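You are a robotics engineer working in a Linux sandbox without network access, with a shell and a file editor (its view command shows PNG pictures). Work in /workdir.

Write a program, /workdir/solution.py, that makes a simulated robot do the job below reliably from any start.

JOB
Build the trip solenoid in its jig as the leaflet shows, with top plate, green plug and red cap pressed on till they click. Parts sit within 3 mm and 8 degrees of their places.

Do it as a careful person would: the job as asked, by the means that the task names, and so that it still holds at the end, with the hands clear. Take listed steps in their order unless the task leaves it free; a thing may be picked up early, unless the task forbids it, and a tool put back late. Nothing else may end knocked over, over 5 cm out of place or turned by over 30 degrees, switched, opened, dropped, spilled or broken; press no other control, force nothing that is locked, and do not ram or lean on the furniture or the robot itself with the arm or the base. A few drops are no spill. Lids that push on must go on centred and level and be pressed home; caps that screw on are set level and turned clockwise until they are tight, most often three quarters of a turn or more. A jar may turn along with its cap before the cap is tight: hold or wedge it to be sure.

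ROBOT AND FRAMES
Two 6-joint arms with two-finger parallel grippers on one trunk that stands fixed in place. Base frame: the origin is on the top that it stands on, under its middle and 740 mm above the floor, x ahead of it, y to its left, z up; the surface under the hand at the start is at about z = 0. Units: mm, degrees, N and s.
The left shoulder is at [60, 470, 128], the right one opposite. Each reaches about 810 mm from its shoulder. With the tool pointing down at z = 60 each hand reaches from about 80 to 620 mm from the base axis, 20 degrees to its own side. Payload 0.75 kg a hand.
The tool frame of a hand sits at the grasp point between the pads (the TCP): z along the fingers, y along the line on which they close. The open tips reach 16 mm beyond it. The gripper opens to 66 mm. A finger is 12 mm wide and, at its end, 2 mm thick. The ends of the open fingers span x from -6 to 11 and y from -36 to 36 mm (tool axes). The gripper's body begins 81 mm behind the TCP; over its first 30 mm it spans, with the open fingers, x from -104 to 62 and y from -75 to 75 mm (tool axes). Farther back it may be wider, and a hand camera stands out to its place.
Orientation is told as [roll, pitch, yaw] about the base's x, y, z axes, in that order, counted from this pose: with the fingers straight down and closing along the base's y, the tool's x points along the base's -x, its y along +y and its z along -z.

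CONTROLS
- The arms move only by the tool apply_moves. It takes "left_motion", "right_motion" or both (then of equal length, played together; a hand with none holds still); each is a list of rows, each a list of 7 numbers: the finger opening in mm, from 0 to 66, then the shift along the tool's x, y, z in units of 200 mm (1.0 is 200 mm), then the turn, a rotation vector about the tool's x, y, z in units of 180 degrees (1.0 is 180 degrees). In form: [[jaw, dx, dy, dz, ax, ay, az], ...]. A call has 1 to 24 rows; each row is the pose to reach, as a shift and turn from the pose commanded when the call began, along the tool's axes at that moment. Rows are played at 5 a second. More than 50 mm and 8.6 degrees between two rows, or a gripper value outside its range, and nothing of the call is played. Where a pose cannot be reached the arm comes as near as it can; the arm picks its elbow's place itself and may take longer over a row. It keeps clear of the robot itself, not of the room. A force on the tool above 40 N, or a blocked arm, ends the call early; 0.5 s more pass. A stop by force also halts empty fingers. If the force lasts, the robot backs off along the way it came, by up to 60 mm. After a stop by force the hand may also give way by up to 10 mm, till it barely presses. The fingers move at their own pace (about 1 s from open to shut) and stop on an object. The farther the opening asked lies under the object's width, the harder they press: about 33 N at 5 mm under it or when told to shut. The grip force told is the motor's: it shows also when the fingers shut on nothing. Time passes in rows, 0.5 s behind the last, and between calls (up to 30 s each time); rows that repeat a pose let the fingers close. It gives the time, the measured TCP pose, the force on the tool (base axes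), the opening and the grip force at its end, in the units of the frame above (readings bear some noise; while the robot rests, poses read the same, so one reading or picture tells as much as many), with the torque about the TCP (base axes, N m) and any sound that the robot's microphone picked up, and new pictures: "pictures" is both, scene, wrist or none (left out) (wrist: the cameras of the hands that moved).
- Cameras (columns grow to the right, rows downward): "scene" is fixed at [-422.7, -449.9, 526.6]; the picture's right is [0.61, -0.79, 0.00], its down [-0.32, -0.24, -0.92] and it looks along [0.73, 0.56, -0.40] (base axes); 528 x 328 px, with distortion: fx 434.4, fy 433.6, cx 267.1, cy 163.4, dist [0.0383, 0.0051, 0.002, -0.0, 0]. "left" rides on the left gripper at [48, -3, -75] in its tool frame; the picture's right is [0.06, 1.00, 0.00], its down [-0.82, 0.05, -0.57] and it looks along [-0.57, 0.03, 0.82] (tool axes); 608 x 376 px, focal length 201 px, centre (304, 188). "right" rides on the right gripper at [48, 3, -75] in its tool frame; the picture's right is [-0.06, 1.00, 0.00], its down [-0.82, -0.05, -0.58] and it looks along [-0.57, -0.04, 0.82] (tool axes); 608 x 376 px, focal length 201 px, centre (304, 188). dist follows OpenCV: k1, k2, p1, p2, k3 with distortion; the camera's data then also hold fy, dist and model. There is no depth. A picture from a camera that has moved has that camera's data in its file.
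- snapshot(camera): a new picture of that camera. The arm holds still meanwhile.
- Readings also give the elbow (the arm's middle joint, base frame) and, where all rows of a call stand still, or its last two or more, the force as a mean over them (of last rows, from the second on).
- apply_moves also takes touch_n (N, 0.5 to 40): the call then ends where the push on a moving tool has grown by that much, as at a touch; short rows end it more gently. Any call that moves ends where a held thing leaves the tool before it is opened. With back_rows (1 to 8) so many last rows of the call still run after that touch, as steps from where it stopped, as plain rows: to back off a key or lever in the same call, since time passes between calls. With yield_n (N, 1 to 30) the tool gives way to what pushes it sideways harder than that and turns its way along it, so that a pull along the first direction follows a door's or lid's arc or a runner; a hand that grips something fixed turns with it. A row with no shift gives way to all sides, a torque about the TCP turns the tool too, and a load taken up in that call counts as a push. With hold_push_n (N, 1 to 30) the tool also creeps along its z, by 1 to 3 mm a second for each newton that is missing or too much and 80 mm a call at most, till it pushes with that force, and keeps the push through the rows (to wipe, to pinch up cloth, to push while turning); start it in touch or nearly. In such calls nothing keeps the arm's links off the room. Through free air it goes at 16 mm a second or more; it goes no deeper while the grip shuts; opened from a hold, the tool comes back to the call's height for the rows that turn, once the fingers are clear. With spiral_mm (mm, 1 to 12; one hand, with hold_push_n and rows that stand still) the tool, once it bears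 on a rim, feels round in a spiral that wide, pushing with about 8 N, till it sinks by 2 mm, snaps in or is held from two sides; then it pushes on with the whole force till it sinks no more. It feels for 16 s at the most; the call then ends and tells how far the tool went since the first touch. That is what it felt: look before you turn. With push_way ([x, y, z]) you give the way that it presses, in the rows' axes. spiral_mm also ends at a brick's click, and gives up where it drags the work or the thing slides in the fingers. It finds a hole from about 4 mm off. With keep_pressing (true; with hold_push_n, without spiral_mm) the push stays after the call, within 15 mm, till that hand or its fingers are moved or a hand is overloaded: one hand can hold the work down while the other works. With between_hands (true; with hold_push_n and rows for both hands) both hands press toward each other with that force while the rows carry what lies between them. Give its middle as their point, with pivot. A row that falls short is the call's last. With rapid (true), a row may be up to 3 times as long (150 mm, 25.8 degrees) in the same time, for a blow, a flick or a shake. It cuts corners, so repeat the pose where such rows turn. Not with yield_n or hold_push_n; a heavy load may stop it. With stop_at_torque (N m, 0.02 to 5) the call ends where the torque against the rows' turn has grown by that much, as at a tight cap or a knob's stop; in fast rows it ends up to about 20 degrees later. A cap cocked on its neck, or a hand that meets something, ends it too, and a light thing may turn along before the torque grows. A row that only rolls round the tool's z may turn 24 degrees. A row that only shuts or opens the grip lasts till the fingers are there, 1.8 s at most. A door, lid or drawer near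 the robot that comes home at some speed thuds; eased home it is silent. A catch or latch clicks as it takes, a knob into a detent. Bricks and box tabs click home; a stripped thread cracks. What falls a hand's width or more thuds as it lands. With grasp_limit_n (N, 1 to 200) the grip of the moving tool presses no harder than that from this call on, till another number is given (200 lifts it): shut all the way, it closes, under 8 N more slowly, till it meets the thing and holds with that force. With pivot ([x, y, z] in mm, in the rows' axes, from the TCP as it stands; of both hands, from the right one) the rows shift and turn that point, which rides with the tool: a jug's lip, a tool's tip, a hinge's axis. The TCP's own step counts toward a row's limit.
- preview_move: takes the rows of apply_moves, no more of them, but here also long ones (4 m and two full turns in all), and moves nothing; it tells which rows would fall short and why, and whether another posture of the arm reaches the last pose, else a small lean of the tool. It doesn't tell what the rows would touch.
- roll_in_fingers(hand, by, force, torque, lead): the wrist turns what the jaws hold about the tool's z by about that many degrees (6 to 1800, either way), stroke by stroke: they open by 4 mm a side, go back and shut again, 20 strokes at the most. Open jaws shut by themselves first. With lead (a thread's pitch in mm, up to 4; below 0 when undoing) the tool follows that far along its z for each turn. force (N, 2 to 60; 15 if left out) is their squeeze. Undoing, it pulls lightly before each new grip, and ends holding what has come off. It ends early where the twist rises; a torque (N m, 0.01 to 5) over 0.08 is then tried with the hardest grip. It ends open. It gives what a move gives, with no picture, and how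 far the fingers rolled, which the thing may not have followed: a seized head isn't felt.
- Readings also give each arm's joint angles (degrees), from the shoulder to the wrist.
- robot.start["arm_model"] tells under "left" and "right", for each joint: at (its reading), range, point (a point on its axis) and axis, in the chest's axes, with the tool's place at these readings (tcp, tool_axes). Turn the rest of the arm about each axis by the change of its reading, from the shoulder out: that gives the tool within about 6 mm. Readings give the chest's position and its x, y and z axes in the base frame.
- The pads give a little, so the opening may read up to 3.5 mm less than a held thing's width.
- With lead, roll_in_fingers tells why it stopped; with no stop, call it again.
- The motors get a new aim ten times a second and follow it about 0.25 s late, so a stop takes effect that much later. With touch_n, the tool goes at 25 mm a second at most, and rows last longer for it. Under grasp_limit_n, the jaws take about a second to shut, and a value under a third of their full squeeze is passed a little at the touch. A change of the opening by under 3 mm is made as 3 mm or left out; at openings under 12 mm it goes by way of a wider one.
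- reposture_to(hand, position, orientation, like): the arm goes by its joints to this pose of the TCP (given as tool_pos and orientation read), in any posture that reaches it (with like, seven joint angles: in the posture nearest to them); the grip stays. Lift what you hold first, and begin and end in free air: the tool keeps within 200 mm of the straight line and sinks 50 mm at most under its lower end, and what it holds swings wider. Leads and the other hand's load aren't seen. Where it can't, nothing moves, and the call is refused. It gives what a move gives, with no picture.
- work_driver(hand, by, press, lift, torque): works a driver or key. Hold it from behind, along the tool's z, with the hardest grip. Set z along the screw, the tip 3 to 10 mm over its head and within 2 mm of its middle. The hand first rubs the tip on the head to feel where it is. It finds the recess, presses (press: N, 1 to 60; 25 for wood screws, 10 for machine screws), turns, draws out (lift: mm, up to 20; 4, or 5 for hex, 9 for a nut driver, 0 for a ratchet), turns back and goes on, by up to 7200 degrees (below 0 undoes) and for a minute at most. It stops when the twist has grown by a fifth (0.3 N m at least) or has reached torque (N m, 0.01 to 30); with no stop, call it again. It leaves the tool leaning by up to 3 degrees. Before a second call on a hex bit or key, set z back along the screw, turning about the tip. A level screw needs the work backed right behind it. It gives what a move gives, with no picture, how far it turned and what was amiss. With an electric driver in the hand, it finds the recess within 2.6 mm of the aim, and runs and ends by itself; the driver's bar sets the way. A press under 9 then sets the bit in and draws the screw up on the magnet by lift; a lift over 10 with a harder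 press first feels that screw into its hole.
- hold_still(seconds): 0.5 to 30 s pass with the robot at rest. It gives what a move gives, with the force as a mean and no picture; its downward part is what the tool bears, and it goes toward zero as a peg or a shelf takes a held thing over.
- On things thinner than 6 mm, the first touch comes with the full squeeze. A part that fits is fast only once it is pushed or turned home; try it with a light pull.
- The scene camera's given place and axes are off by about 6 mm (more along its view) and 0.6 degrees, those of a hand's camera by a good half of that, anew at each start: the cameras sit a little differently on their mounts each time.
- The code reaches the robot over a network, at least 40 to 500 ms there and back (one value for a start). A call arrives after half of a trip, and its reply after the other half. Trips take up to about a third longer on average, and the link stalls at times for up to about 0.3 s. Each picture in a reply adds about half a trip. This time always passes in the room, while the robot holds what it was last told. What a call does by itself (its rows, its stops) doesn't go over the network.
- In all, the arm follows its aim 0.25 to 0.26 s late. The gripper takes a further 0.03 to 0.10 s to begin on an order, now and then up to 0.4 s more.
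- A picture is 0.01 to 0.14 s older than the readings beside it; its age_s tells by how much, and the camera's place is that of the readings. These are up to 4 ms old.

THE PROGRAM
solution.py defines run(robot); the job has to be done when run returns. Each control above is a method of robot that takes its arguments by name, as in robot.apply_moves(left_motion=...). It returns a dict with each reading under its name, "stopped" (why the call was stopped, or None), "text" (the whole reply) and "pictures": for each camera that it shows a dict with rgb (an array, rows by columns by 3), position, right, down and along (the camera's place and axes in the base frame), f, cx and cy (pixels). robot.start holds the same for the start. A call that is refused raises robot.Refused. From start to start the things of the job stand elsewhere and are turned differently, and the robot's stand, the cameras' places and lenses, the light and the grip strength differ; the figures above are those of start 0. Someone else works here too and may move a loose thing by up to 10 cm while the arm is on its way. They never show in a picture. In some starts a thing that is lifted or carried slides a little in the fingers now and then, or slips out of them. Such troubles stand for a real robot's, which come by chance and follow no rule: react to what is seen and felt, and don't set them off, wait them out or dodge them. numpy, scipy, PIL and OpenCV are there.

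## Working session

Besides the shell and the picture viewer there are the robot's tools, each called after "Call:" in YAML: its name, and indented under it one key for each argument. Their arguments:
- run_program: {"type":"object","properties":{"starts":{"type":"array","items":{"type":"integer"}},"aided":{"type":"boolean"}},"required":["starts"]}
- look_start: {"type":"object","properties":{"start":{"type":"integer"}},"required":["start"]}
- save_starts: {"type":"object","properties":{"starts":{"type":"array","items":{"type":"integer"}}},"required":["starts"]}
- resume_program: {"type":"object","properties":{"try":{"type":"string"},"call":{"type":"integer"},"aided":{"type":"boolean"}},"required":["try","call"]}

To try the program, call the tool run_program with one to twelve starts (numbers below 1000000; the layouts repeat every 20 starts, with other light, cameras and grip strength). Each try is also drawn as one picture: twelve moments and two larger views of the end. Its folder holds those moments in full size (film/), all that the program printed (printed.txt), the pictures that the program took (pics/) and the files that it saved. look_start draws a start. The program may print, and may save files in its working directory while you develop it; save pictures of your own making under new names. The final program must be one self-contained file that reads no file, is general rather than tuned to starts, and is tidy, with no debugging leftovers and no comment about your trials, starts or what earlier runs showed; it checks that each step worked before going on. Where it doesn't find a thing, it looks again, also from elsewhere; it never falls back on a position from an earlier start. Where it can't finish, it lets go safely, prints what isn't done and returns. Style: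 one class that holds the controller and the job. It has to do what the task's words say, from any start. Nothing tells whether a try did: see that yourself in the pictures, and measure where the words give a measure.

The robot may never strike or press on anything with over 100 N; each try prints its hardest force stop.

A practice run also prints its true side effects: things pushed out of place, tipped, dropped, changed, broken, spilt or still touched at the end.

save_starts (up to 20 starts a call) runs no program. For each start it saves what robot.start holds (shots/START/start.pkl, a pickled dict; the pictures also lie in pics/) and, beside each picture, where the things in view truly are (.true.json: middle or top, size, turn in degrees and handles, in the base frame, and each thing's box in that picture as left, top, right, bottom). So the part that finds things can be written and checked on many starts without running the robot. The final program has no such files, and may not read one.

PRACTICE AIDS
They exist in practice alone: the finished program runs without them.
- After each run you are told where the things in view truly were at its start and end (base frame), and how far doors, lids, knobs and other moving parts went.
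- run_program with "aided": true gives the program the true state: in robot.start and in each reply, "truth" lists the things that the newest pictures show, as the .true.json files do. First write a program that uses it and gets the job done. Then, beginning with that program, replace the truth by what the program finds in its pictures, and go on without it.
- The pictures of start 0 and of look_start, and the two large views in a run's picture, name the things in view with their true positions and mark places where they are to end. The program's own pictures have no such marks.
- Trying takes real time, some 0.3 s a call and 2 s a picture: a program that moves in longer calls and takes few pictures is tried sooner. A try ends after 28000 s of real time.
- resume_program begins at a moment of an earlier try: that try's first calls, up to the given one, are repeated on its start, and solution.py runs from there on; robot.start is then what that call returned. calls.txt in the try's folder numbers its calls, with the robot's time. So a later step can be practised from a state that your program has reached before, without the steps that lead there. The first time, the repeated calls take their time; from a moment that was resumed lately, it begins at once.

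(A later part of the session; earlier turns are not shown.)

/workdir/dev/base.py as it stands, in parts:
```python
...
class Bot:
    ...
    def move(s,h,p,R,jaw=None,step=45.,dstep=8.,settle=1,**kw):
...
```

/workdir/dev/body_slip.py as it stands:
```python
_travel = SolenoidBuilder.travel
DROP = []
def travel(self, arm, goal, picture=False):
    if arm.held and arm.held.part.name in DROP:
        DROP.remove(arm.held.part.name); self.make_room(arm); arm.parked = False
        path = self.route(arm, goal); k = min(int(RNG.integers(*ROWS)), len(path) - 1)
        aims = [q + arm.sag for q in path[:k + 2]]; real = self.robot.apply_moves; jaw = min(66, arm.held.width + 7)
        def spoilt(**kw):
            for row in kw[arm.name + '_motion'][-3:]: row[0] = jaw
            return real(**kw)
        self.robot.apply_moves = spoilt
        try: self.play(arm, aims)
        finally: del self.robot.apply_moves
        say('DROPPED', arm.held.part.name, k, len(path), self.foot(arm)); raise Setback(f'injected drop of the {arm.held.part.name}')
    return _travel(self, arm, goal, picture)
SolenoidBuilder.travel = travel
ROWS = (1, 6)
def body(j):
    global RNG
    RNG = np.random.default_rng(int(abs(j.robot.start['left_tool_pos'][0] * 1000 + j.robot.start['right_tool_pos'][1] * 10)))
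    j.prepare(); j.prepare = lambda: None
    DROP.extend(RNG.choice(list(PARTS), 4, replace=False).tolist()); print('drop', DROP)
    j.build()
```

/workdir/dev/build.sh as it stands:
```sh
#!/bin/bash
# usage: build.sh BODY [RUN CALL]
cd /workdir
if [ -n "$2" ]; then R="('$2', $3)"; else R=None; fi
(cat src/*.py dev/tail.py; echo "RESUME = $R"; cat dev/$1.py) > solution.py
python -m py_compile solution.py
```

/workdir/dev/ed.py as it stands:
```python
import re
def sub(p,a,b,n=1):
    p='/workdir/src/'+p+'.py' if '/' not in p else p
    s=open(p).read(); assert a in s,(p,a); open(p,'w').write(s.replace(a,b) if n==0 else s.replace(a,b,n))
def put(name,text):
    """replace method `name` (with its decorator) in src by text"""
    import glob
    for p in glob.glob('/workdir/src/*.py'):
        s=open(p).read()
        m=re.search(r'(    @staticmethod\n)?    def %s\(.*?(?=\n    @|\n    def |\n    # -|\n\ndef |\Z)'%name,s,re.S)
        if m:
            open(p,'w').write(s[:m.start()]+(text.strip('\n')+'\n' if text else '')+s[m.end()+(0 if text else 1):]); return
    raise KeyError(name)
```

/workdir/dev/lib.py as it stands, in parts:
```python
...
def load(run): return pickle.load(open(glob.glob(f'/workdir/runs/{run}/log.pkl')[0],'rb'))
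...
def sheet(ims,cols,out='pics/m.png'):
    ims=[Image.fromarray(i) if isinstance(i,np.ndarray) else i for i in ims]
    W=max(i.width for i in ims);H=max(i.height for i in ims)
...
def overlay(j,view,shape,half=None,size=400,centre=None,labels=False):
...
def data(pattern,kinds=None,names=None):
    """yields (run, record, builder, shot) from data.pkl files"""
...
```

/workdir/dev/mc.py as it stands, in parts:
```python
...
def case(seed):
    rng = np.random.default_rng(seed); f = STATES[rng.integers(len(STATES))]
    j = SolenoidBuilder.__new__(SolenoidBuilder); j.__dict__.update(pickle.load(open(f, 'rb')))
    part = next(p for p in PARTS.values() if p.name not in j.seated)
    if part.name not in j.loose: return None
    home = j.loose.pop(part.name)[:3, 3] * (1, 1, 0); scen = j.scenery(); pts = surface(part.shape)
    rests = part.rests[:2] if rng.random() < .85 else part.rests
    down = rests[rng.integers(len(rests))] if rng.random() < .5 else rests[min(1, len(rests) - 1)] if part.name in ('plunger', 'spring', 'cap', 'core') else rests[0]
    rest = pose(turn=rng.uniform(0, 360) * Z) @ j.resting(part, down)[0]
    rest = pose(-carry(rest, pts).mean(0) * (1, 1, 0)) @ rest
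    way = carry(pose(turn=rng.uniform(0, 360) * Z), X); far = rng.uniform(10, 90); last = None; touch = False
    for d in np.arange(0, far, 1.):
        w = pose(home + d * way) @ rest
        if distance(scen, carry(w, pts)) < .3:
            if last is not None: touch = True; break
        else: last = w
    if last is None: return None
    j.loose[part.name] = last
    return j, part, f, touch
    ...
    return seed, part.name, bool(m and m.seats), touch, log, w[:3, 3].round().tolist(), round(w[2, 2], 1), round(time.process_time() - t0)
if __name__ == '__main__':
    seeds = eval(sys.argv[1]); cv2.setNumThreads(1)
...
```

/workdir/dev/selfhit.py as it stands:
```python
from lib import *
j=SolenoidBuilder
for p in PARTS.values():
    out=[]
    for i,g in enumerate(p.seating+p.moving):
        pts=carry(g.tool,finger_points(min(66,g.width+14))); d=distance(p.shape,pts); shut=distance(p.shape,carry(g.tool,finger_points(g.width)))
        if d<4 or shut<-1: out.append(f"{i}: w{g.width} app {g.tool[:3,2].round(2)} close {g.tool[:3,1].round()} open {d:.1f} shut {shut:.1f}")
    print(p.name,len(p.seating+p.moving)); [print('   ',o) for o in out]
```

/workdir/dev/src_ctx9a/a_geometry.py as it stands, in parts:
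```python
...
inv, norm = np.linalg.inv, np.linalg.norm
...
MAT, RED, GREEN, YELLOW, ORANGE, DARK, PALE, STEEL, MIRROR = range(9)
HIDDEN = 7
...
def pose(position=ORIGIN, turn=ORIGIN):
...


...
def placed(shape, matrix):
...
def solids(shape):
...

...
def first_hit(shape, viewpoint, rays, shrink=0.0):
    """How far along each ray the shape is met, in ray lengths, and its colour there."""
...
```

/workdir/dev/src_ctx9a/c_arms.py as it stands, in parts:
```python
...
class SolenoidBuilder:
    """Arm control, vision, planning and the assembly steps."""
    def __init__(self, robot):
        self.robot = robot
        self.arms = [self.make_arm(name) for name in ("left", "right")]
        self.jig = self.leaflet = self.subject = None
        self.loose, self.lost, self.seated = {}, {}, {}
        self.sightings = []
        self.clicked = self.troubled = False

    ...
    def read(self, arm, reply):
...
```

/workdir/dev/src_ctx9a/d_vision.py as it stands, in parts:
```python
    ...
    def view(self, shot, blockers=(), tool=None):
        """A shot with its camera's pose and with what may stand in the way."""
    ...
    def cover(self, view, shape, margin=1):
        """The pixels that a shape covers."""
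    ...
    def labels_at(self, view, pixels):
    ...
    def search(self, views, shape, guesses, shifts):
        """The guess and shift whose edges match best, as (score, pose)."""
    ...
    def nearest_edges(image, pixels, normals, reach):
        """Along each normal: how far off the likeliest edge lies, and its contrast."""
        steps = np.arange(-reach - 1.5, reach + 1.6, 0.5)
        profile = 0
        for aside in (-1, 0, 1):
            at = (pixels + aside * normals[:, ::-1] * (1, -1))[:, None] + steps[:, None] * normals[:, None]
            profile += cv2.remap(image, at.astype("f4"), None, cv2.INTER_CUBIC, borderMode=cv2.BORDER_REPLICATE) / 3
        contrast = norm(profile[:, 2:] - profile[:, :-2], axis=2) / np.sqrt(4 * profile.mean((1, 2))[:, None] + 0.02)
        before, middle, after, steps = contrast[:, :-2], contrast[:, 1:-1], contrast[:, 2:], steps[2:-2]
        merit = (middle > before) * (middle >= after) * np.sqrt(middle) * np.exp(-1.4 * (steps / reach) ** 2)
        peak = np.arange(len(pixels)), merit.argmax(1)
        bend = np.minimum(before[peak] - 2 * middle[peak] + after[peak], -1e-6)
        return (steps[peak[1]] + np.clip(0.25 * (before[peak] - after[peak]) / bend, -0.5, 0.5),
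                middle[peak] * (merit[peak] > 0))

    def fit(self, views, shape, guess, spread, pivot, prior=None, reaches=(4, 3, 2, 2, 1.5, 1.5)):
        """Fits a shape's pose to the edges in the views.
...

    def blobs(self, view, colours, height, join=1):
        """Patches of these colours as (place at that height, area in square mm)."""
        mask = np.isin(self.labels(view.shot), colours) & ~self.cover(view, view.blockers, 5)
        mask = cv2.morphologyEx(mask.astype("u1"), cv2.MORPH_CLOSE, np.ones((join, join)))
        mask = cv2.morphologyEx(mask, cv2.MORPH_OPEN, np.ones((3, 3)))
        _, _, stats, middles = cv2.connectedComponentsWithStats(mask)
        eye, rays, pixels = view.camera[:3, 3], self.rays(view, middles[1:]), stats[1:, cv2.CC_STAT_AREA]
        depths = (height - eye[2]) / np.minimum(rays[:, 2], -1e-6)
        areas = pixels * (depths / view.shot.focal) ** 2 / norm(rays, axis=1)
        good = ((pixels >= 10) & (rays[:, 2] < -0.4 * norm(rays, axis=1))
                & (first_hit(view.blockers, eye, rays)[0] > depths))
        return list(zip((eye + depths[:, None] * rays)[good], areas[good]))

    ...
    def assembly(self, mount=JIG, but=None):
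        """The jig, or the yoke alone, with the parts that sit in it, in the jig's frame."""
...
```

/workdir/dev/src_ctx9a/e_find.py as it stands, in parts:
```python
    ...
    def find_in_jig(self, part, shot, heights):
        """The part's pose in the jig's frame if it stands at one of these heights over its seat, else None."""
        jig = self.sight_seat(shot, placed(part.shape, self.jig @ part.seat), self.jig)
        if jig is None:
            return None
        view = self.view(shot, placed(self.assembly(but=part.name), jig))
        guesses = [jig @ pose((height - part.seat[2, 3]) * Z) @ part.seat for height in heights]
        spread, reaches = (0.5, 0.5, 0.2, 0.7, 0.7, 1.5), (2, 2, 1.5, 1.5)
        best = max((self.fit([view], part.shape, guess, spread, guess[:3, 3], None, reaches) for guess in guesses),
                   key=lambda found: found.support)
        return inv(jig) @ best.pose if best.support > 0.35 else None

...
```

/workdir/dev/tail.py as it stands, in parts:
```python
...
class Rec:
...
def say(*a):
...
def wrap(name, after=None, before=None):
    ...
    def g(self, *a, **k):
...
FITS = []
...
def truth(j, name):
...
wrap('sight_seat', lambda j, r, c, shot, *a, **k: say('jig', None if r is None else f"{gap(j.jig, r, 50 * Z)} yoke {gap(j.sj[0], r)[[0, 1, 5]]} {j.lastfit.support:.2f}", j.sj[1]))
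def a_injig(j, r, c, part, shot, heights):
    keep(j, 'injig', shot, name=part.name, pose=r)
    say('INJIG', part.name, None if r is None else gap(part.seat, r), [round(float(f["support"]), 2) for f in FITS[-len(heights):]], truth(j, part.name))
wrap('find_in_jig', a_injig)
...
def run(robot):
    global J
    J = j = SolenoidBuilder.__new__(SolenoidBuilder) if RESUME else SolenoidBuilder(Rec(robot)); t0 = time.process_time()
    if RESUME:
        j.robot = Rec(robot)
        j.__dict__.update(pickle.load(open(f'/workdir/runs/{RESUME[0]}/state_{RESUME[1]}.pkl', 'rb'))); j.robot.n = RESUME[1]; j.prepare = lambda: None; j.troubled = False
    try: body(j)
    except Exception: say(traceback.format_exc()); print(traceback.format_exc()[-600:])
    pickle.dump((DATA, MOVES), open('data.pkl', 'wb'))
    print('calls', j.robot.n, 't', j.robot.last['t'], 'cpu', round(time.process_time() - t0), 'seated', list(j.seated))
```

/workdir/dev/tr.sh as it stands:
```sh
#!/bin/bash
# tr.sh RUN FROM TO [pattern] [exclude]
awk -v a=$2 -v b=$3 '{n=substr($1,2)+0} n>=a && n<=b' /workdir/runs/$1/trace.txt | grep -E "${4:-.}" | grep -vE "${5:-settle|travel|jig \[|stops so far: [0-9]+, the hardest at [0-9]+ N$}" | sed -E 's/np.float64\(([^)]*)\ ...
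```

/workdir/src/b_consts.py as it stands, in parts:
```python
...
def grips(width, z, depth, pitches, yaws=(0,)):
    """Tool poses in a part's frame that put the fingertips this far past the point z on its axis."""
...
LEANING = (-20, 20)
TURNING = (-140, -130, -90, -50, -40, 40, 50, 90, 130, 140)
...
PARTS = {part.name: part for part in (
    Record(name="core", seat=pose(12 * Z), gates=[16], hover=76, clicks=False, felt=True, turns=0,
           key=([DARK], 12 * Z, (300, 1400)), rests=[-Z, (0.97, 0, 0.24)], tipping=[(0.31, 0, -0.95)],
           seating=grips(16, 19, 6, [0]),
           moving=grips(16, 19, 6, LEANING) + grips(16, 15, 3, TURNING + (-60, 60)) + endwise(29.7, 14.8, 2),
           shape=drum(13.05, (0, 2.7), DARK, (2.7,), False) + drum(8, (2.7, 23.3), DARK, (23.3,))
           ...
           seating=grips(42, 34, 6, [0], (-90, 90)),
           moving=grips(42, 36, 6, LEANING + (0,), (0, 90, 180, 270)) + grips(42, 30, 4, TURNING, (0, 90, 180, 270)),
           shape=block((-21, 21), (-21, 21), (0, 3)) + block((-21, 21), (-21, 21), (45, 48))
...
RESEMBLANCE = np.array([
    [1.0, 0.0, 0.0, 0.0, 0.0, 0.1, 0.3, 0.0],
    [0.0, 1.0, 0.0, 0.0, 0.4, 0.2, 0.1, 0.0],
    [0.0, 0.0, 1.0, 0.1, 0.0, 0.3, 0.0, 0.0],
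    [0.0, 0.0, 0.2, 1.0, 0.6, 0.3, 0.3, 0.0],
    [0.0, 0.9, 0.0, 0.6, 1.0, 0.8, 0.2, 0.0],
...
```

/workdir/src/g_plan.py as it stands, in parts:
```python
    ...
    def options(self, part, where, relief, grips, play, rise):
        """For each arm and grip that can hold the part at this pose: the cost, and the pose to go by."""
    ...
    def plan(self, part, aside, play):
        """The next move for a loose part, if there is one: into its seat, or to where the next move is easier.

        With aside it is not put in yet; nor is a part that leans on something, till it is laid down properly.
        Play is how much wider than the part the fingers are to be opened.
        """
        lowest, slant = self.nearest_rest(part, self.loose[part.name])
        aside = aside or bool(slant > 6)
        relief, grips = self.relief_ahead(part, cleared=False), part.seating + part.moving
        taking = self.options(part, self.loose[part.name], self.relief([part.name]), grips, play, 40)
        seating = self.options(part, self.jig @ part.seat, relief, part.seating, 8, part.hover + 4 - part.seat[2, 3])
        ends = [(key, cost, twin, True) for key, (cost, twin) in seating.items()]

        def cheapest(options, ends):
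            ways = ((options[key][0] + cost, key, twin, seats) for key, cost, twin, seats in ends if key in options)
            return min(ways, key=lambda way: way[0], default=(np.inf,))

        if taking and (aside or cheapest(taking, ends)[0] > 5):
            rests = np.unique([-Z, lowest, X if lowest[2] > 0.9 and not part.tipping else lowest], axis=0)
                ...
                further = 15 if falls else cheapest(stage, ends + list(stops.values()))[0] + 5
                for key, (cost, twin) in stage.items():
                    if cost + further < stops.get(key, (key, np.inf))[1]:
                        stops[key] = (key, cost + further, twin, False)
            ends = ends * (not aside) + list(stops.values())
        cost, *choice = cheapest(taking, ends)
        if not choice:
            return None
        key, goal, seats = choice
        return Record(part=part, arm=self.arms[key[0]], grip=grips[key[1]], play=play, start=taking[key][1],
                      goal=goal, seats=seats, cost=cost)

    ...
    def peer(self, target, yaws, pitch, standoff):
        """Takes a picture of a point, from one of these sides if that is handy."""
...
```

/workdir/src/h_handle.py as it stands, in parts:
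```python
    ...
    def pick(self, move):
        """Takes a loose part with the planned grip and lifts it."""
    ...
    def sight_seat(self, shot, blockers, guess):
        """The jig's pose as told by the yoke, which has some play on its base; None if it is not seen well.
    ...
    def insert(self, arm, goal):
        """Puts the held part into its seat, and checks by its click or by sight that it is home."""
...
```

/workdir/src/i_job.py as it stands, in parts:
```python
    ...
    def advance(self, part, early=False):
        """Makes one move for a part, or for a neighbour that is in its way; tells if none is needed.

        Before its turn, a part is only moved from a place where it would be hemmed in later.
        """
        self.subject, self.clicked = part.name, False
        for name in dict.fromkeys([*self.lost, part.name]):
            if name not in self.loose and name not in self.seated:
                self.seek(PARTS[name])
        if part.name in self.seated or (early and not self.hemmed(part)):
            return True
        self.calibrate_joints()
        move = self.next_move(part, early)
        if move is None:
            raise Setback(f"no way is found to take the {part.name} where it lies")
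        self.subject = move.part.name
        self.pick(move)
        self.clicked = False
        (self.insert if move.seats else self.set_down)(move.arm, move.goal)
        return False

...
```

```bash
cd /workdir && python - <<'E'
import sys; sys.path.insert(0,'dev')
from ed import *
sub('b_consts','''           moving=grips(42, 36, 6, LEANING + (0,), (0, 90, 180, 270)) + grips(42, 30, 4, TURNING, (0, 90, 180, 270)),''','''           moving=grips(42, 36, 6, LEANING + (0,), (0, 90, 180, 270)) + grips(42, 30, 4, TURNING, (0, 180))
           + grips(42, 34, 4, (-50, -40, 40, 50), (90, 270)) + grips(42, 38, 4, (-90, 90), (90, 270)),''')
E
(cd dev; python selfhit.py | sed -n '/coil/,/plunger/p'); cat > dev/injig.py <<'E'
from lib import *
import collections
def contrast(j,view,shape,rest):
    rows,cols=np.nonzero(j.cover(view,shape)[::2,::2]); px=2.*np.c_[cols,rows]
    if not len(px): return 0,0,0
    eye,rays=view.camera[:3,3],j.rays(view,px); seen=j.labels_at(view,px)
    (depth,colour),(behind,other)=first_hit(shape,eye,rays),first_hit(rest,eye,rays)
    ok=(depth<behind)&(seen!=HIDDEN)&(colour!=other)
    return RESEMBLANCE[colour,seen][ok].mean(),RESEMBLANCE[other,seen][ok].mean(),ok.sum(),np.bincount(seen[ok],minlength=7)/ok.sum()
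def test(j,part,shot,h):
    jig=j.sight_seat(shot,placed(part.shape,j.jig@part.seat),j.jig)
    if jig is None: return None
    rest=placed(j.assembly(but=part.name),jig); view=j.view(shot,rest); g=jig@pose((h-part.seat[2,3])*Z)@part.seat
    f=j.fit([view],part.shape,g,(0.5,0.5,0.2,0.7,0.7,1.5),g[:3,3],None,(2,2,1.5,1.5))
    return (f.support,*contrast(j,view,solids(placed(part.shape,f.pose)),rest)),overlay(j,view,placed(part.shape,f.pose),size=150)
if __name__=='__main__':
  R=collections.defaultdict(list); names=list(PARTS); IM=collections.defaultdict(list)
  for run,d,j,shot in data(sys.argv[1],['injig']):
    j.sightings=[]; part=PARTS[d.name]; t=d.truth.get(d.name); there=t is None or norm(np.array(t['centre'][:2])-j.jig[:2,3])<15
    r=test(j,part,shot,part.seat[2,3]); far='far' if shot.width>60 else 'near'
    if r: R[d.name,there,far].append((run,d.n,r[0])); IM[d.name,there].append(r[1])
    if there:
        j.seated[d.name]=part.seat; nxt=PARTS[names[names.index(d.name)+1]]; r=test(j,nxt,shot,nxt.seat[2,3])
        if r: R[nxt.name,False,far].append((run,d.n,r[0])); IM[nxt.name,False].append(r[1])
  for k in sorted(R):
    A=np.array([r[2][:4] for r in R[k]]); H=np.array([r[2][4] for r in R[k]]); e=A[:,1]-A[:,2]
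    print(k,len(A),'sup',np.percentile(A[:,0],[0,10,50,90,100]),'contrast',np.percentile(e,[0,10,50,90,100]),'n',A[:,3].min(),'labels',H.mean(0))
  sheet(IM['spring',True][:16]+IM['spring',False][:8]+IM['core',False][:4]+IM['core',True][:4],8)
E
export OMP_NUM_THREADS=1 OPENBLAS_NUM_THREADS=1; time python dev/injig.py "036_* 037_* 042_*"
```

```text
coil 46
plunger 15
('coil', False, 'near') 30 sup [0.16 0.19 0.24 0.3  0.36] contrast [-0.51 -0.43 -0.36 -0.32 -0.31] n 356.0 labels [0.   0.   0.   0.   0.03 0.59 0.38]
('coil', np.True_, 'near') 30 sup [0.56 0.66 0.79 0.91 0.98] contrast [0.25 0.28 0.35 0.39 0.44] n 324.0 labels [0.   0.   0.   0.05 0.01 0.43 0.51]
('core', np.False_, 'far') 15 sup [0.1  0.11 0.16 0.26 0.3 ] contrast [-0.8  -0.8  -0.8  -0.79 -0.79] n 92.0 labels [0. 0. 0. 0. 0. 0. 1.]
('core', np.False_, 'near') 1 sup [0.82 0.82 0.82 0.82 0.82] contrast [0.64 0.64 0.64 0.64 0.64] n 135.0 labels [0.   0.   0.   0.   0.   0.96 0.04]
('core', np.True_, 'near') 30 sup [0.6  0.69 0.82 0.89 0.94] contrast [0.66 0.67 0.7  0.7  0.7 ] n 131.0 labels [0.   0.   0.   0.   0.   0.99 0.01]
('plate', False, 'near') 30 sup [0.27 0.32 0.38 0.44 0.48] contrast [-0.61 -0.57 -0.52 -0.46 -0.45] n 451.0 labels [0.19 0.   0.   0.01 0.11 0.06 0.63]
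('plunger', False, 'near') 30 sup [0.16 0.23 0.28 0.35 0.37] contrast [-0.44 -0.44 -0.42 -0.41 -0.39] n 231.0 labels [0.   0.   0.   0.   0.01 0.46 0.53]
('plunger', np.True_, 'near') 30 sup [0.54 0.66 0.79 0.83 0.86] contrast [0.21 0.44 0.48 0.51 0.54] n 133.0 labels [0.   0.   0.   0.55 0.   0.09 0.36]
('spring', np.False_, 'far') 1 sup [0.37 0.37 0.37 0.37 0.37] contrast [0.12 0.12 0.12 0.12 0.12] n 66.0 labels [0.   0.   0.   0.   0.   0.85 0.15]
('spring', False, 'near') 30 sup [0.28 0.33 0.39 0.45 0.51] contrast [0.08 0.11 0.14 0.16 0.17] n 110.0 labels [0.   0.   0.   0.   0.   0.92 0.08]
('spring', np.True_, 'near') 30 sup [0.47 0.54 0.62 0.84 0.86] contrast [0.23 0.26 0.29 0.33 0.36] n 85.0 labels [0.   0.   0.   0.   0.   0.56 0.44]
real	0m32.648s
user	0m30.123s
sys	0m1.168s
```

```bash
cd /workdir && python - <<'E'
import sys; sys.path.insert(0,'dev')
from ed import *
sub('d_vision','''    def blobs(self''','''    def presence(self, view, shape):
        """How much better the colours match with a shape there than with only the blockers behind it, from -1 to 1.

        Dark pixels may be shadows, so they speak only for a dark shape.
        """
        pixels = 2.0 * np.argwhere(self.cover(view, shape)[::2, ::2])[:, ::-1]
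        eye, rays, seen = view.camera[:3, 3], self.rays(view, pixels), self.labels_at(view, pixels)
        (depth, colour), (behind, other) = first_hit(shape, eye, rays), first_hit(view.blockers, eye, rays)
        telling = (depth < behind) & (colour != other) & (seen != HIDDEN)
        gain = (RESEMBLANCE[colour, seen] - RESEMBLANCE[other, seen]) * ((seen != DARK) | (colour == DARK))
        return gain[telling].sum() / (telling.sum() + 1)

    def blobs(self''')
s=open('dev/injig.py').read()
s=s.replace("return (f.support,*contrast(j,view,solids(placed(part.shape,f.pose)),rest))","c=contrast(j,view,solids(placed(part.shape,f.pose)),rest); return (f.support,j.presence(view,solids(placed(part.shape,f.pose))),0,*c[2:])")
open('dev/injig.py','w').write(s)
E
export OMP_NUM_THREADS=1 OPENBLAS_NUM_THREADS=1; time python dev/injig.py "029_* 032_* 033_* 036_* 037_* 042_*"
```

```text
('coil', False, 'near') 57 sup [0.16 0.19 0.25 0.3  0.39] contrast [-0.36 -0.28 -0.24 -0.2  -0.18] n 356.0 labels [0.   0.   0.   0.   0.02 0.6  0.37]
('coil', np.True_, 'near') 56 sup [0.56 0.72 0.83 0.92 0.98] contrast [0.18 0.22 0.28 0.32 0.35] n 305.0 labels [0.   0.   0.   0.05 0.01 0.45 0.5 ]
('core', np.False_, 'far') 15 sup [0.1  0.11 0.16 0.26 0.3 ] contrast [-0.79 -0.79 -0.79 -0.79 -0.78] n 92.0 labels [0. 0. 0. 0. 0. 0. 1.]
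('core', np.False_, 'near') 2 sup [0.82 0.83 0.87 0.9  0.91] contrast [0.64 0.64 0.66 0.68 0.69] n 135.0 labels [0.   0.   0.   0.   0.   0.98 0.02]
('core', np.True_, 'near') 57 sup [0.6  0.72 0.83 0.89 0.94] contrast [0.65 0.67 0.7  0.7  0.7 ] n 131.0 labels [0. 0. 0. 0. 0. 1. 0.]
('plate', False, 'near') 55 sup [0.27 0.33 0.39 0.45 0.5 ] contrast [-0.59 -0.54 -0.5  -0.45 -0.42] n 445.0 labels [0.18 0.   0.   0.01 0.12 0.07 0.62]
('plunger', False, 'near') 56 sup [0.16 0.23 0.29 0.35 0.39] contrast [-0.36 -0.34 -0.32 -0.29 -0.27] n 204.0 labels [0.   0.   0.   0.   0.01 0.47 0.52]
('plunger', np.True_, 'near') 55 sup [0.54 0.67 0.79 0.85 0.92] contrast [0.21 0.41 0.47 0.51 0.55] n 131.0 labels [0.   0.   0.   0.56 0.   0.1  0.35]
('spring', np.False_, 'far') 1 sup [0.37 0.37 0.37 0.37 0.37] contrast [0. 0. 0. 0. 0.] n 66.0 labels [0.   0.   0.   0.   0.   0.85 0.15]
('spring', False, 'near') 58 sup [0.28 0.34 0.4  0.49 0.55] contrast [0.   0.   0.   0.01 0.16] n 102.0 labels [0.   0.   0.   0.   0.   0.92 0.08]
('spring', np.True_, 'near') 57 sup [0.45 0.51 0.62 0.82 0.86] contrast [0.13 0.17 0.2  0.25 0.29] n 85.0 labels [0.   0.   0.   0.   0.   0.58 0.41]
real	0m57.337s
user	0m55.021s
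sys	0m1.818s
```

```bash
cd /workdir && cat > dev/injig2.py <<'E'
from injig import *
ims=[]
for run,d,j,shot in data(sys.argv[1],['injig'],['core']):
    if shot.width>60: continue
    j.sightings=[]; j.seated['core']=PARTS['core'].seat; r=test(j,PARTS['spring'],shot,35.6); t=d.truth.get('core')
    if r and (r[0][1]>.015 or (t and norm(np.array(t['centre'][:2])-j.jig[:2,3])>15)): print(run,d.n,r[0],t and t['centre'],j.jig[:2,3]); ims+=[cv2.resize(r[1],(376,376)),shot.rgb]
sheet(ims,2)
E
cd dev; python injig2.py "029_* 032_* 033_* 036_* 037_* 042_*"
```

```text
032_start49 48 (np.float64(0.375), np.float64(0.0), 0, np.int64(137), array([0.  , 0.  , 0.  , 0.  , 0.  , 0.93, 0.07])) [351.0, 49.0, 27.0] [335.19  49.4 ]
036_start169 50 (np.float64(0.3541666666666667), np.float64(0.0), 0, np.int64(129), array([0.  , 0.  , 0.  , 0.  , 0.  , 0.95, 0.05])) [351.0, 49.0, 27.0] [334.76  49.79]
037_start217 124 (np.float64(0.27835051546391754), np.float64(0.017647059524760526), 0, np.int64(135), array([0.  , 0.  , 0.  , 0.  , 0.  , 0.81, 0.19])) [251.0, 49.0, 27.0] [250.26  51.29]
```

```bash
cd /workdir && python - <<'E'
import sys; sys.path.insert(0,'dev')
from ed import *
sub('e_find','''        return inv(jig) @ best.pose if best.support > 0.35 else None''','''        there = best.support > 0.35 and self.presence(view, placed(solids(part.shape), best.pose)) > 0.07
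        return inv(jig) @ best.pose if there else None''')
sub('c_arms','''        self.sightings = []
''','''        self.sightings, self.attempts = [], []
''')
sub('g_plan','''        seating = self.options(''','''        taking = {key: (cost + 4 * max(self.attempts.count((part.name, key)) - 1, 0), twin)
                  for key, (cost, twin) in taking.items()}
        seating = self.options(''')
sub('g_plan','''        Play is how much wider than the part the fingers are to be opened.
''','''        Play is how much wider than the part the fingers are opened. A grip that keeps failing is shunned.
''')
sub('g_plan','''        key, goal, seats = choice
        return Record(part=part, arm=self.arms[key[0]], grip=grips[key[1]], play=play, start=taking[key][1],
                      goal=goal, seats=seats, cost=cost)''','''        key, goal, seats = choice
        return Record(part=part, key=key, arm=self.arms[key[0]], grip=grips[key[1]], play=play,
                      start=taking[key][1], goal=goal, seats=seats, cost=cost)''')
sub('i_job','''        self.pick(move)
        self.clicked = False
        (self.insert if move.seats else self.set_down)(move.arm, move.goal)
        return False''','''        self.attempts.append((move.part.name, move.key))
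        self.pick(move)
        self.clicked = False
        (self.insert if move.seats else self.set_down)(move.arm, move.goal)
        self.attempts.clear()
        return part.name in self.seated''')
sub('i_job','tells if none is needed.','tells if no more are needed.')
sub('dev/mc.py',"j.__dict__.update(pickle.load(open(f, 'rb')))","j.attempts = []; j.__dict__.update(pickle.load(open(f, 'rb')))")
sub('dev/tail.py',"        j.robot = Rec(robot)\n","        j.robot = Rec(robot); j.attempts = []\n")
sub('dev/tail.py',"""[round(float(f["support"]), 2) for f in FITS[-len(heights):]],""","""[round(float(f["support"]), 2) for f in FITS[-len(heights):]], PRES.pop() if PRES else '',""")
sub('dev/tail.py',"def a_injig(","PRES = []; wrap('presence', lambda j, r, *a: PRES.append(round(float(r), 2)))\ndef a_injig(")
s=open('dev/body_slip.py').read()
s=s.replace("ROWS = (1, 6)\n","""ROWS = (1, 6)
_install = SolenoidBuilder.install
def install(self, part):
    _install(self, part)
    if LOOK:
        say('CHECKLOOK'); names = list(PARTS); shot = self.peer((self.jig @ part.seat)[:3, 3], (0, -30, 30), 0, 90)
        self.find_in_jig(part, shot, [part.seat[2, 3] + 1.5 * part.clicks, *part.gates])
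        for nxt in [PARTS[n] for n in names[names.index(part.name) + 1:][:1]]: self.find_in_jig(nxt, shot, [nxt.seat[2, 3] + 1.5 * nxt.clicks, *nxt.gates])
SolenoidBuilder.install = install
LOOK = True
""")
open('dev/body_slip.py','w').write(s)
E
dev/build.sh body_slip
```

```text
(no output)
```

Call:
run_program:
  starts: [402,403,404,407,408,409]
  aided: true

```text
start 402: the program ran to its end; ended at 1200 s after 488 calls; force stops 0; side effects: none; picture: runs/043_start402/film.png
truly, at the start (base frame, mm): iron core middle [110.0, 66.0, 16.0], turned -39.0 degrees; return spring middle [201.0, -65.0, 8.0], turned 69.0 degrees; solenoid coil middle [150.0, 153.0, 24.0], turned -83.0 degrees; solenoid plunger middle [130.0, -40.0, 24.0], turned 27.0 degrees; top plate middle [174.0, -142.0, 8.0], turned -160.0 degrees; terminal plug middle [69.0, -135.0, 7.0], turned 129.0 degrees; striker cap middle [279.0, -60.0, 9.0], turned -19.0 degrees; leaflet middle [443.0, 58.0, 133.0], turned -85.0 degrees; solenoid yoke middle [192.0, 50.0, 41.0], turned -90.0 degrees
truly, at the end (base frame, mm): solenoid coil middle [191.0, 49.0, 40.0], turned -89.0 degrees; top plate middle [200.0, 50.0, 73.0], turned -90.0 degrees; terminal plug middle [170.0, 49.0, 43.0], turned -90.0 degrees; striker cap middle [201.0, 49.0, 99.0], turned 94.0 degrees; solenoid yoke middle [192.0, 50.0, 41.0], turned -90.0 degrees; leaflet middle [443.0, 58.0, 133.0], turned -85.0 degrees
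drop ['core', 'plug', 'plate', 'cap']
Trying again: injected drop of the core
Trying again: injected drop of the plate
Trying again: injected drop of the plug
Trying again: injected drop of the cap
The solenoid is built.
calls 488 t 1200.2 cpu 58 seated ['core', 'spring', 'coil', 'plunger', 'plate', 'plug', 'cap']

start 403: the program ran to its end; ended at 1087 s after 432 calls; force stops 1, the hardest at 40 N; side effects: none; picture: runs/043_start403/film.png
truly, at the start (base frame, mm): iron core middle [149.0, 104.0, 16.0], turned 14.0 degrees; return spring middle [337.0, 121.0, 8.0], turned -165.0 degrees; solenoid coil middle [312.0, 199.0, 24.0], turned 176.0 degrees; solenoid plunger middle [293.0, 130.0, 24.0], turned 119.0 degrees; top plate middle [105.0, -124.0, 8.0], turned -163.0 degrees; terminal plug middle [274.0, -36.0, 7.0], turned 30.0 degrees; striker cap middle [417.0, 191.0, 9.0], turned -47.0 degrees; solenoid yoke middle [342.0, 50.0, 41.0], turned -90.0 degrees; leaflet middle [572.0, 102.0, 133.0], turned -88.0 degrees
truly, at the end (base frame, mm): solenoid coil middle [342.0, 50.0, 40.0], turned -90.0 degrees; top plate middle [350.0, 50.0, 73.0], turned -90.0 degrees; terminal plug middle [320.0, 50.0, 43.0], turned 91.0 degrees; striker cap middle [351.0, 50.0, 99.0], turned -32.0 degrees; solenoid yoke middle [342.0, 50.0, 41.0], turned -90.0 degrees
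drop ['core', 'spring', 'coil', 'plunger']
Trying again: injected drop of the core
Trying again: the spring has been moved
Trying again: the left arm was stopped (stopped in row 4 (left hand): the force on the tool passed its limit at 40 N (the readings are from after the stop); the commanded pose is now the measured one)
Trying again: injected drop of the spring
Trying again: injected drop of the plunger
Trying again: the coil has been moved
Trying again: injected drop of the coil
The solenoid is built.
calls 432 t 1087.4 cpu 80 seated ['core', 'spring', 'coil', 'plunger', 'plate', 'plug', 'cap']

start 404: the program ran to its end; ended at 730 s after 244 calls; force stops 0; side effects: none; picture: runs/043_start404/film.png
truly, at the start (base frame, mm): iron core middle [179.0, 149.0, 16.0], turned 39.0 degrees; return spring middle [130.0, -70.0, 8.0], turned -1.0 degrees; solenoid coil middle [194.0, 274.0, 24.0], turned -114.0 degrees; solenoid plunger middle [287.0, -105.0, 24.0], turned -133.0 degrees; top plate middle [196.0, -123.0, 8.0], turned -7.0 degrees; terminal plug middle [249.0, 146.0, 7.0], turned -174.0 degrees; striker cap middle [315.0, 45.0, 9.0], turned -74.0 degrees; solenoid yoke middle [242.0, 50.0, 41.0], turned -90.0 degrees; leaflet middle [470.0, 108.0, 133.0], turned -86.0 degrees
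truly, at the end (base frame, mm): iron core middle [251.0, 49.0, 27.0], turned 76.0 degrees; return spring middle [251.0, 49.0, 44.0], turned -23.0 degrees; solenoid coil middle [199.0, 345.0, 21.0], turned -168.0 degrees; solenoid plunger middle [287.0, -105.0, 24.0], turned -133.0 degrees; top plate middle [196.0, -123.0, 8.0], turned -7.0 degrees; terminal plug middle [249.0, 146.0, 7.0], turned -174.0 degrees; striker cap middle [335.0, -29.0, 9.0], turned -74.0 degrees; leaflet middle [470.0, 108.0, 133.0], turned -86.0 degrees; solenoid yoke middle [242.0, 50.0, 41.0], turned -90.0 degrees
Trying again: the cap has been moved
drop ['plug', 'core', 'cap', 'coil']
Trying again: injected drop of the core
Trying again: injected drop of the coil
Trying again: no way is found to take the coil where it lies
Trying again: no way is found to take the coil where it lies
Trying again: no way is found to take the coil where it lies
Trying again: no way is found to take the coil where it lies
Trying again: no way is found to take the coil where it lies
Trying again: no way is found to take the coil where it lies
Trying again: no way is found to take the coil where it lies
Trying again: no way is found to take the coil where it lies
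Trying again: no way is found to take the coil where it lies
Trying again: no way is found to take the coil where it lies
Trying again: no way is found to take the coil where it lies
Trying again: no way is found to take the coil where it lies
Trying again: no way is found to take the coil where it lies
Trying again: no way is found to take the coil where it lies
Trying again: no way is found to take the coil where it lies
Not done, as too many tries have failed. Still to be put in: coil, plunger, plate, plug, cap.
calls 244 t 729.9 cpu 98 seated ['core', 'spring']

start 407: the program ran to its end; ended at 911 s after 360 calls; force stops 0; side effects: none; picture: runs/043_start407/film.png
truly, at the start (base frame, mm): iron core middle [152.0, -17.0, 16.0], turned 154.0 degrees; return spring middle [414.0, 336.0, 8.0], turned -41.0 degrees; solenoid coil middle [155.0, 91.0, 24.0], turned 127.0 degrees; solenoid plunger middle [420.0, 50.0, 24.0], turned 151.0 degrees; top plate middle [375.0, -103.0, 8.0], turned 34.0 degrees; terminal plug middle [313.0, 147.0, 7.0], turned -69.0 degrees; striker cap middle [234.0, -74.0, 9.0], turned -47.0 degrees; solenoid yoke middle [342.0, 50.0, 41.0], turned -90.0 degrees; leaflet middle [587.0, -4.0, 133.0], turned -85.0 degrees
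truly, at the end (base frame, mm): solenoid coil middle [341.0, 50.0, 40.0], turned -92.0 degrees; top plate middle [350.0, 50.0, 73.0], turned 90.0 degrees; terminal plug middle [320.0, 51.0, 43.0], turned 89.0 degrees; striker cap middle [350.0, 50.0, 99.0], turned 42.0 degrees; solenoid yoke middle [342.0, 50.0, 41.0], turned -90.0 degrees
drop ['core', 'cap', 'plug', 'coil']
Trying again: injected drop of the core
Trying again: the core is not in the hand
Trying again: injected drop of the coil
Trying again: injected drop of the plug
Trying again: injected drop of the cap
The solenoid is built.
calls 360 t 911.2 cpu 60 seated ['core', 'spring', 'coil', 'plunger', 'plate', 'plug', 'cap']

start 408: the program ran to its end; ended at 852 s after 330 calls; force stops 0; side effects: none; picture: runs/043_start408/film.png
truly, at the start (base frame, mm): iron core middle [105.0, 74.0, 16.0], turned 6.0 degrees; return spring middle [217.0, 147.0, 8.0], turned 126.0 degrees; solenoid coil middle [265.0, 254.0, 24.0], turned -72.0 degrees; solenoid plunger middle [133.0, -150.0, 24.0], turned 41.0 degrees; top plate middle [323.0, -111.0, 8.0], turned 71.0 degrees; terminal plug middle [211.0, 81.0, 7.0], turned 49.0 degrees; striker cap middle [303.0, -203.0, 9.0], turned 47.0 degrees; solenoid yoke middle [292.0, 0.0, 41.0], turned -90.0 degrees; leaflet middle [556.0, -40.0, 133.0], turned -79.0 degrees
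truly, at the end (base frame, mm): solenoid coil middle [291.0, 0.0, 40.0], turned -90.0 degrees; solenoid plunger middle [300.0, 0.0, 76.0], turned 28.0 degrees; top plate middle [300.0, 0.0, 73.0], turned 90.0 degrees; terminal plug middle [270.0, 0.0, 43.0], turned 90.0 degrees
drop ['spring', 'cap', 'plate', 'plunger']
Trying again: injected drop of the spring
Trying again: injected drop of the plunger
Trying again: injected drop of the plate
Trying again: injected drop of the cap
The solenoid is built.
calls 330 t 851.7 cpu 46 seated ['core', 'spring', 'coil', 'plunger', 'plate', 'plug', 'cap']

start 409: the program ran to its end; ended at 886 s after 355 calls; force stops 0; side effects: none; picture: runs/043_start409/film.png
truly, at the start (base frame, mm): iron core middle [385.0, 138.0, 16.0], turned 114.0 degrees; return spring middle [244.0, 110.0, 8.0], turned 8.0 degrees; solenoid coil middle [403.0, 216.0, 24.0], turned 111.0 degrees; solenoid plunger middle [329.0, -101.0, 24.0], turned 144.0 degrees; top plate middle [405.0, -116.0, 8.0], turned -81.0 degrees; terminal plug middle [198.0, -207.0, 7.0], turned 141.0 degrees; striker cap middle [316.0, -153.0, 9.0], turned -153.0 degrees; solenoid yoke middle [342.0, 50.0, 41.0], turned -90.0 degrees; leaflet middle [615.0, 59.0, 133.0], turned -100.0 degrees
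truly, at the end (base frame, mm): solenoid coil middle [342.0, 49.0, 40.0], turned -89.0 degrees; top plate middle [350.0, 50.0, 73.0], turned -90.0 degrees; terminal plug middle [320.0, 49.0, 43.0], turned -89.0 degrees; striker cap middle [350.0, 50.0, 99.0], turned -119.0 degrees; solenoid yoke middle [342.0, 50.0, 41.0], turned -90.0 degrees
drop ['plate', 'core', 'plunger', 'cap']
Trying again: injected drop of the core
Trying again: injected drop of the plunger
Trying again: injected drop of the plate
Trying again: injected drop of the cap
The solenoid is built.
calls 355 t 885.6 cpu 50 seated ['core', 'spring', 'coil', 'plunger', 'plate', 'plug', 'cap']
```

```bash
cd /workdir; rm -rf dev/src_ctx9b; cp -r src dev/src_ctx9b; python - <<'E'
import glob,re,collections
R=collections.defaultdict(list)
for f in sorted(glob.glob('runs/043_*/trace.txt')):
    L=[l for l in open(f) if 'INJIG' in l or 'CHECKLOOK' in l]
    for i,l in enumerate(L):
        if 'CHECKLOOK' in l:
            for k,x in enumerate(L[i+1:i+3]):
                m=re.search(r'INJIG (\w+) (None|\[.*?\]) (\[.*?\]) (\S*)',x)
                if m and (k==0 or x.split()[0]==L[i+1].split()[0]): R[m[1],'absent' if k else 'present'].append((max(eval(m[3])),m[4][:5],'-' if m[2]=='None' else 'Y'))
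for k in R: print(k,' '.join(f'{a}/{b}{c}' for a,b,c in R[k]))
E
W=220 dev/tr.sh 043_start403 45 110 "DROPPED|PLAN|EXAMINE|cand|advance|STATE|let_go|track|ASKEW" | head -30; W=220 dev/tr.sh 043_start407 24 70 "DROPPED|PLAN|EXAMINE|cand|advance|STATE|let_go|track|ASKEW|hold" | head -24
```

```text
('core', 'present') 0.72/0.69Y 0.74/0.69Y 0.66/0.69Y 0.72/0.69Y 0.85/0.69Y 0.8/0.67Y
('spring', 'absent') 0.48/0.0- 0.4/0.0- 0.39/0.02- 0.47/0.0- 0.51/0.01- 0.46/0.01-
('spring', 'present') 0.79/0.37Y 0.56/0.36Y 0.72/0.34Y 0.56/0.23Y 0.85/0.28Y 0.73/0.22Y
('coil', 'absent') 0.24/- 0.2/- 0.16/- 0.23/- 0.21/- 0.2/-
('coil', 'present') 0.74/0.49Y 0.59/0.45Y 0.68/0.49Y 0.81/0.51Y 0.77/0.49Y
('plunger', 'absent') 0.24/- 0.28/- 0.27/- 0.22/- 0.26/-
('plunger', 'present') 0.89/0.67Y 0.72/0.59Y 0.87/0.7Y 0.9/0.62Y 0.83/0.57Y
('plate', 'absent') 0.24/- 0.23/- 0.22/- 0.24/- 0.23/-
('plate', 'present') 0.83/0.46Y 0.79/0.47Y 0.87/0.45Y 0.96/0.48Y 0.94/0.48Y
('plug', 'absent') 0.36/-0.56- 0.39/-0.58- 0.44/-0.54- 0.47/-0.57- 0.48/-0.52-
('plug', 'present') 0.84/0.69Y 0.82/0.71Y 0.89/0.71Y 0.86/0.72Y 0.8/0.74Y
('cap', 'absent') 0.16/- 0.36/-0.38- 0.31/- 0.28/- 0.39/-0.7-
('cap', 'present') 0.78/0.92Y 0.73/0.91Y 0.85/0.94Y 0.84/0.94Y 0.85/0.94Y
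[55] let_go core truth@55 [242, -95, 10] z[-8, 28] tilt105 yaw-30.0
[55] track core [231.98 -111.94 8.59] moved [0.87 -0.51 -4.77 1.89] score 0.56 sup 0.63/134 truth@55 [242, -95, 10] z[-8, 28] tilt105 yaw-30.0
[55] PLAN core left [280. 280. 4.05] cost 15.9 tilt 44
[56] track core [232.07 -112.26 9.65] moved [0.96 -0.83 -3.71 1.24] score 0.54 sup 0.60/134 truth@56 [242, -95, 10] z[-8, 28] tilt105 yaw-30.0
[57] track core [232.45 -111.66 11.45] moved [0.38 0.6 1.81 0.16] score 0.60 sup 0.66/133 truth@57 [242, -95, 10] z[-8, 28] tilt105 yaw-30.0
[58] track core [232.91 -110.75 13.29] moved [0.46 0.91 1.83 0.16] score 0.47 sup 0.63/134 truth@58 [242, -95, 10] z[-8, 28] tilt105 yaw-30.0
[64] cand spring [(0.57, 327, 398), (0.56, 245, 114)]
[72] let_go core truth@72 [285, 279, 16] z[0, 31] tilt0 yaw77.0
[75] EXAMINE core [280.23 280.18 -0.33] -> [282.8 279.14 0. ] up [-0. 0. 1.] [{1: 0.29, 0: 0.62}, {0: 0.67}] truth@75 [285, 279, 16] z[0, 31] tilt0 yaw77.0
[75] PLAN core left seats cost 4.1 tilt 0
[76] cand spring [(0.62, 320, 224)]
[76] advance SETBACK the spring has been moved
[81] EXAMINE core [282.8 279.14 0. ] -> [282.84 279.1 0.01] up [-0. -0. 1.] [{1: 0.34, 0: 0.64}, {1: 0.29, 0: 0.76}] truth@81 [285, 279, 16] z[0, 31] tilt0 yaw77.0
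[81] PLAN core left seats cost 4.1 tilt 0
[82] track core [283.22 279.03 -2.47] moved [0.39 -0.07 -2.48 -0. ] score 0.74 sup 0.77/141 truth@82 [285, 279, 16] z[0, 31] tilt0 yaw77.0
[83] track core [282.45 279.35 -1.56] moved [-0.77 0.31 0.92 -0. ] score 0.71 sup 0.74/138 truth@83 [285, 279, 16] z[0, 31] tilt0 yaw77.0
[84] track core [282.64 279.58 -1.35] moved [0.19 0.23 0.21 -0. ] score 0.63 sup 0.67/139 truth@84 [285, 279, 16] z[0, 31] tilt0 yaw77.0
[99] let_go core truth@99 [351, 49, 27] z[11, 42] tilt0 yaw34.0
[100] STATE spring 100 t 283.4
[100] PLAN spring left [190. 0. 0.] cost 9.0 tilt 20
[101] track spring [307.18 228.01 0.11] moved [-12.44 4.41 0.11 -0. ] score 0.25 sup 0.42/99 truth@101 [337, 121, 8] z[0, 16] tilt0 yaw-165.0
[102] track spring [307.05 227.52 0.02] moved [-0.13 -0.49 -0.08 -0. ] score 0.30 sup 0.41/97 truth@102 [337, 121, 8] z[0, 16] tilt0 yaw-165.0
[103] track spring [308.08 226.7 -0.46] moved [1.03 -0.82 -0.48 -0. ] score 0.34 sup 0.47/96 truth@103 [337, 121, 8] z[0, 16] tilt0 yaw-165.0
[104] advance SETBACK the left arm was stopped (stopped in row 4 (left hand): the force on the tool passed its limit at 40 N (the readings are from after the stop); the commanded pose is now the measured one)
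[108] EXAMINE spring [319.62 223.6 0. ] -> None [] truth@108 [337, 121, 8] z[0, 16] tilt0 yaw-165.0
[110] cand spring [(0.66, 337, 126), (0.6, 71, -154)]
[25] cand spring [(0.59, -6, -111)]
[25] track core [148.16 -21.6 -0.89] moved [-0.13 -3.33 -0.89 -0. ] score 0.86 sup 0.89/140 truth@25 [152, -17, 16] z[0, 31] tilt0 yaw154.0
[26] track core [148.04 -21.58 -0.58] moved [-0.12 0.02 0.32 0. ] score 0.77 sup 0.80/139 truth@26 [152, -17, 16] z[0, 31] tilt0 yaw154.0
[27] track core [147.98 -21.58 -0.56] moved [-0.05 -0. 0.02 -0. ] score 0.78 sup 0.80/138 truth@27 [152, -17, 16] z[0, 31] tilt0 yaw154.0
[32] hold w14.6 [1.71 0.1 27.91] axis [0.29 -0.08] d [-0.22 0. -0.02 0.23 0.24 0. ] sup 0.84/104 truth@32 [152, -17, 16] z[0, 31] tilt0 yaw154.0
[33] hold w14.6 [1.68 0.03 27.91] axis [0.26 0.11] d [-0.03 -0.06 -0. 0.19 0.03 0. ] sup 0.80/104 truth@33 [151, -16, 45] z[29, 61] tilt1 yaw154.0
[34] DROPPED core 1 14 [146.49 -17.12 78.02]
[34] advance SETBACK injected drop of the core
[40] cand core [(0.82, 132, -22), (0.82, 130, -20)]
[43] EXAMINE core [132.16 -21.79 13.36] -> [132.39 -18.66 13.37] up [-0.97 -0.01 -0.24] [{0: 0.26, 1: 0.72}, {1: 0.73}] truth@43 [120, -16, 10] z[-11, 30] tilt105 yaw60.0
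[43] PLAN core right [260. -150. 13.36] cost 21.4 tilt 26
[44] cand spring [(0.62, 152, -183), (0.36, 151, 142)]
[44] track core [131.11 -20.23 10.51] moved [-1.29 -1.57 -2.87 -0.14] score 0.61 sup 0.63/98 truth@44 [120, -16, 10] z[-11, 30] tilt105 yaw60.0
[45] track core [131.08 -20.42 10.41] moved [-0.03 -0.19 -0.09 0.16] score 0.68 sup 0.71/98 truth@45 [120, -16, 10] z[-11, 30] tilt105 yaw60.0
[46] track core [131.31 -19.82 11.4 ] moved [0.23 0.6 0.99 0.02] score 0.44 sup 0.67/98 truth@46 [120, -16, 10] z[-11, 30] tilt105 yaw60.0
[52] check_hold SETBACK the core is not in the hand
[52] advance SETBACK the core is not in the hand
[58] EXAMINE core [130.9 -18.94 11.6 ] -> [150.68 -13.5 0.01] up [0. 0. 1.] [{1: 0.39, 0: 0.6}, {1: 0.32, 0: 0.67}] truth@58 [153, -12, 16] z[0, 31] tilt0 yaw-171.0
[58] PLAN core left seats cost 4.2 tilt 0
[61] cand spring [(0.59, -2, -109)]
[61] track core [149.03 -16.19 -0.64] moved [-1.66 -2.69 -0.65 -0. ] score 0.82 sup 0.84/140 truth@61 [153, -12, 16] z[0, 31] tilt0 yaw-171.0
[62] track core [149.01 -16.07 -0.39] moved [-0.02 0.12 0.25 -0. ] score 0.85 sup 0.88/139 truth@62 [153, -12, 16] z[0, 31] tilt0 yaw-171.0
[63] track core [149.1 -15.75 -0.56] moved [0.1 0.32 -0.16 0. ] score 0.74 sup 0.77/138 truth@63 [153, -12, 16] z[0, 31] tilt0 yaw-171.0
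[64] hold w14.9 [2.08 0.06 29.5 ] axis [-0.38 0.12] d [-0.06 0.11 0.01 -0.04 0.05 0. ] sup 0.83/107 truth@64 [154, -12, 16] z[0, 31] tilt0 yaw-171.0
```

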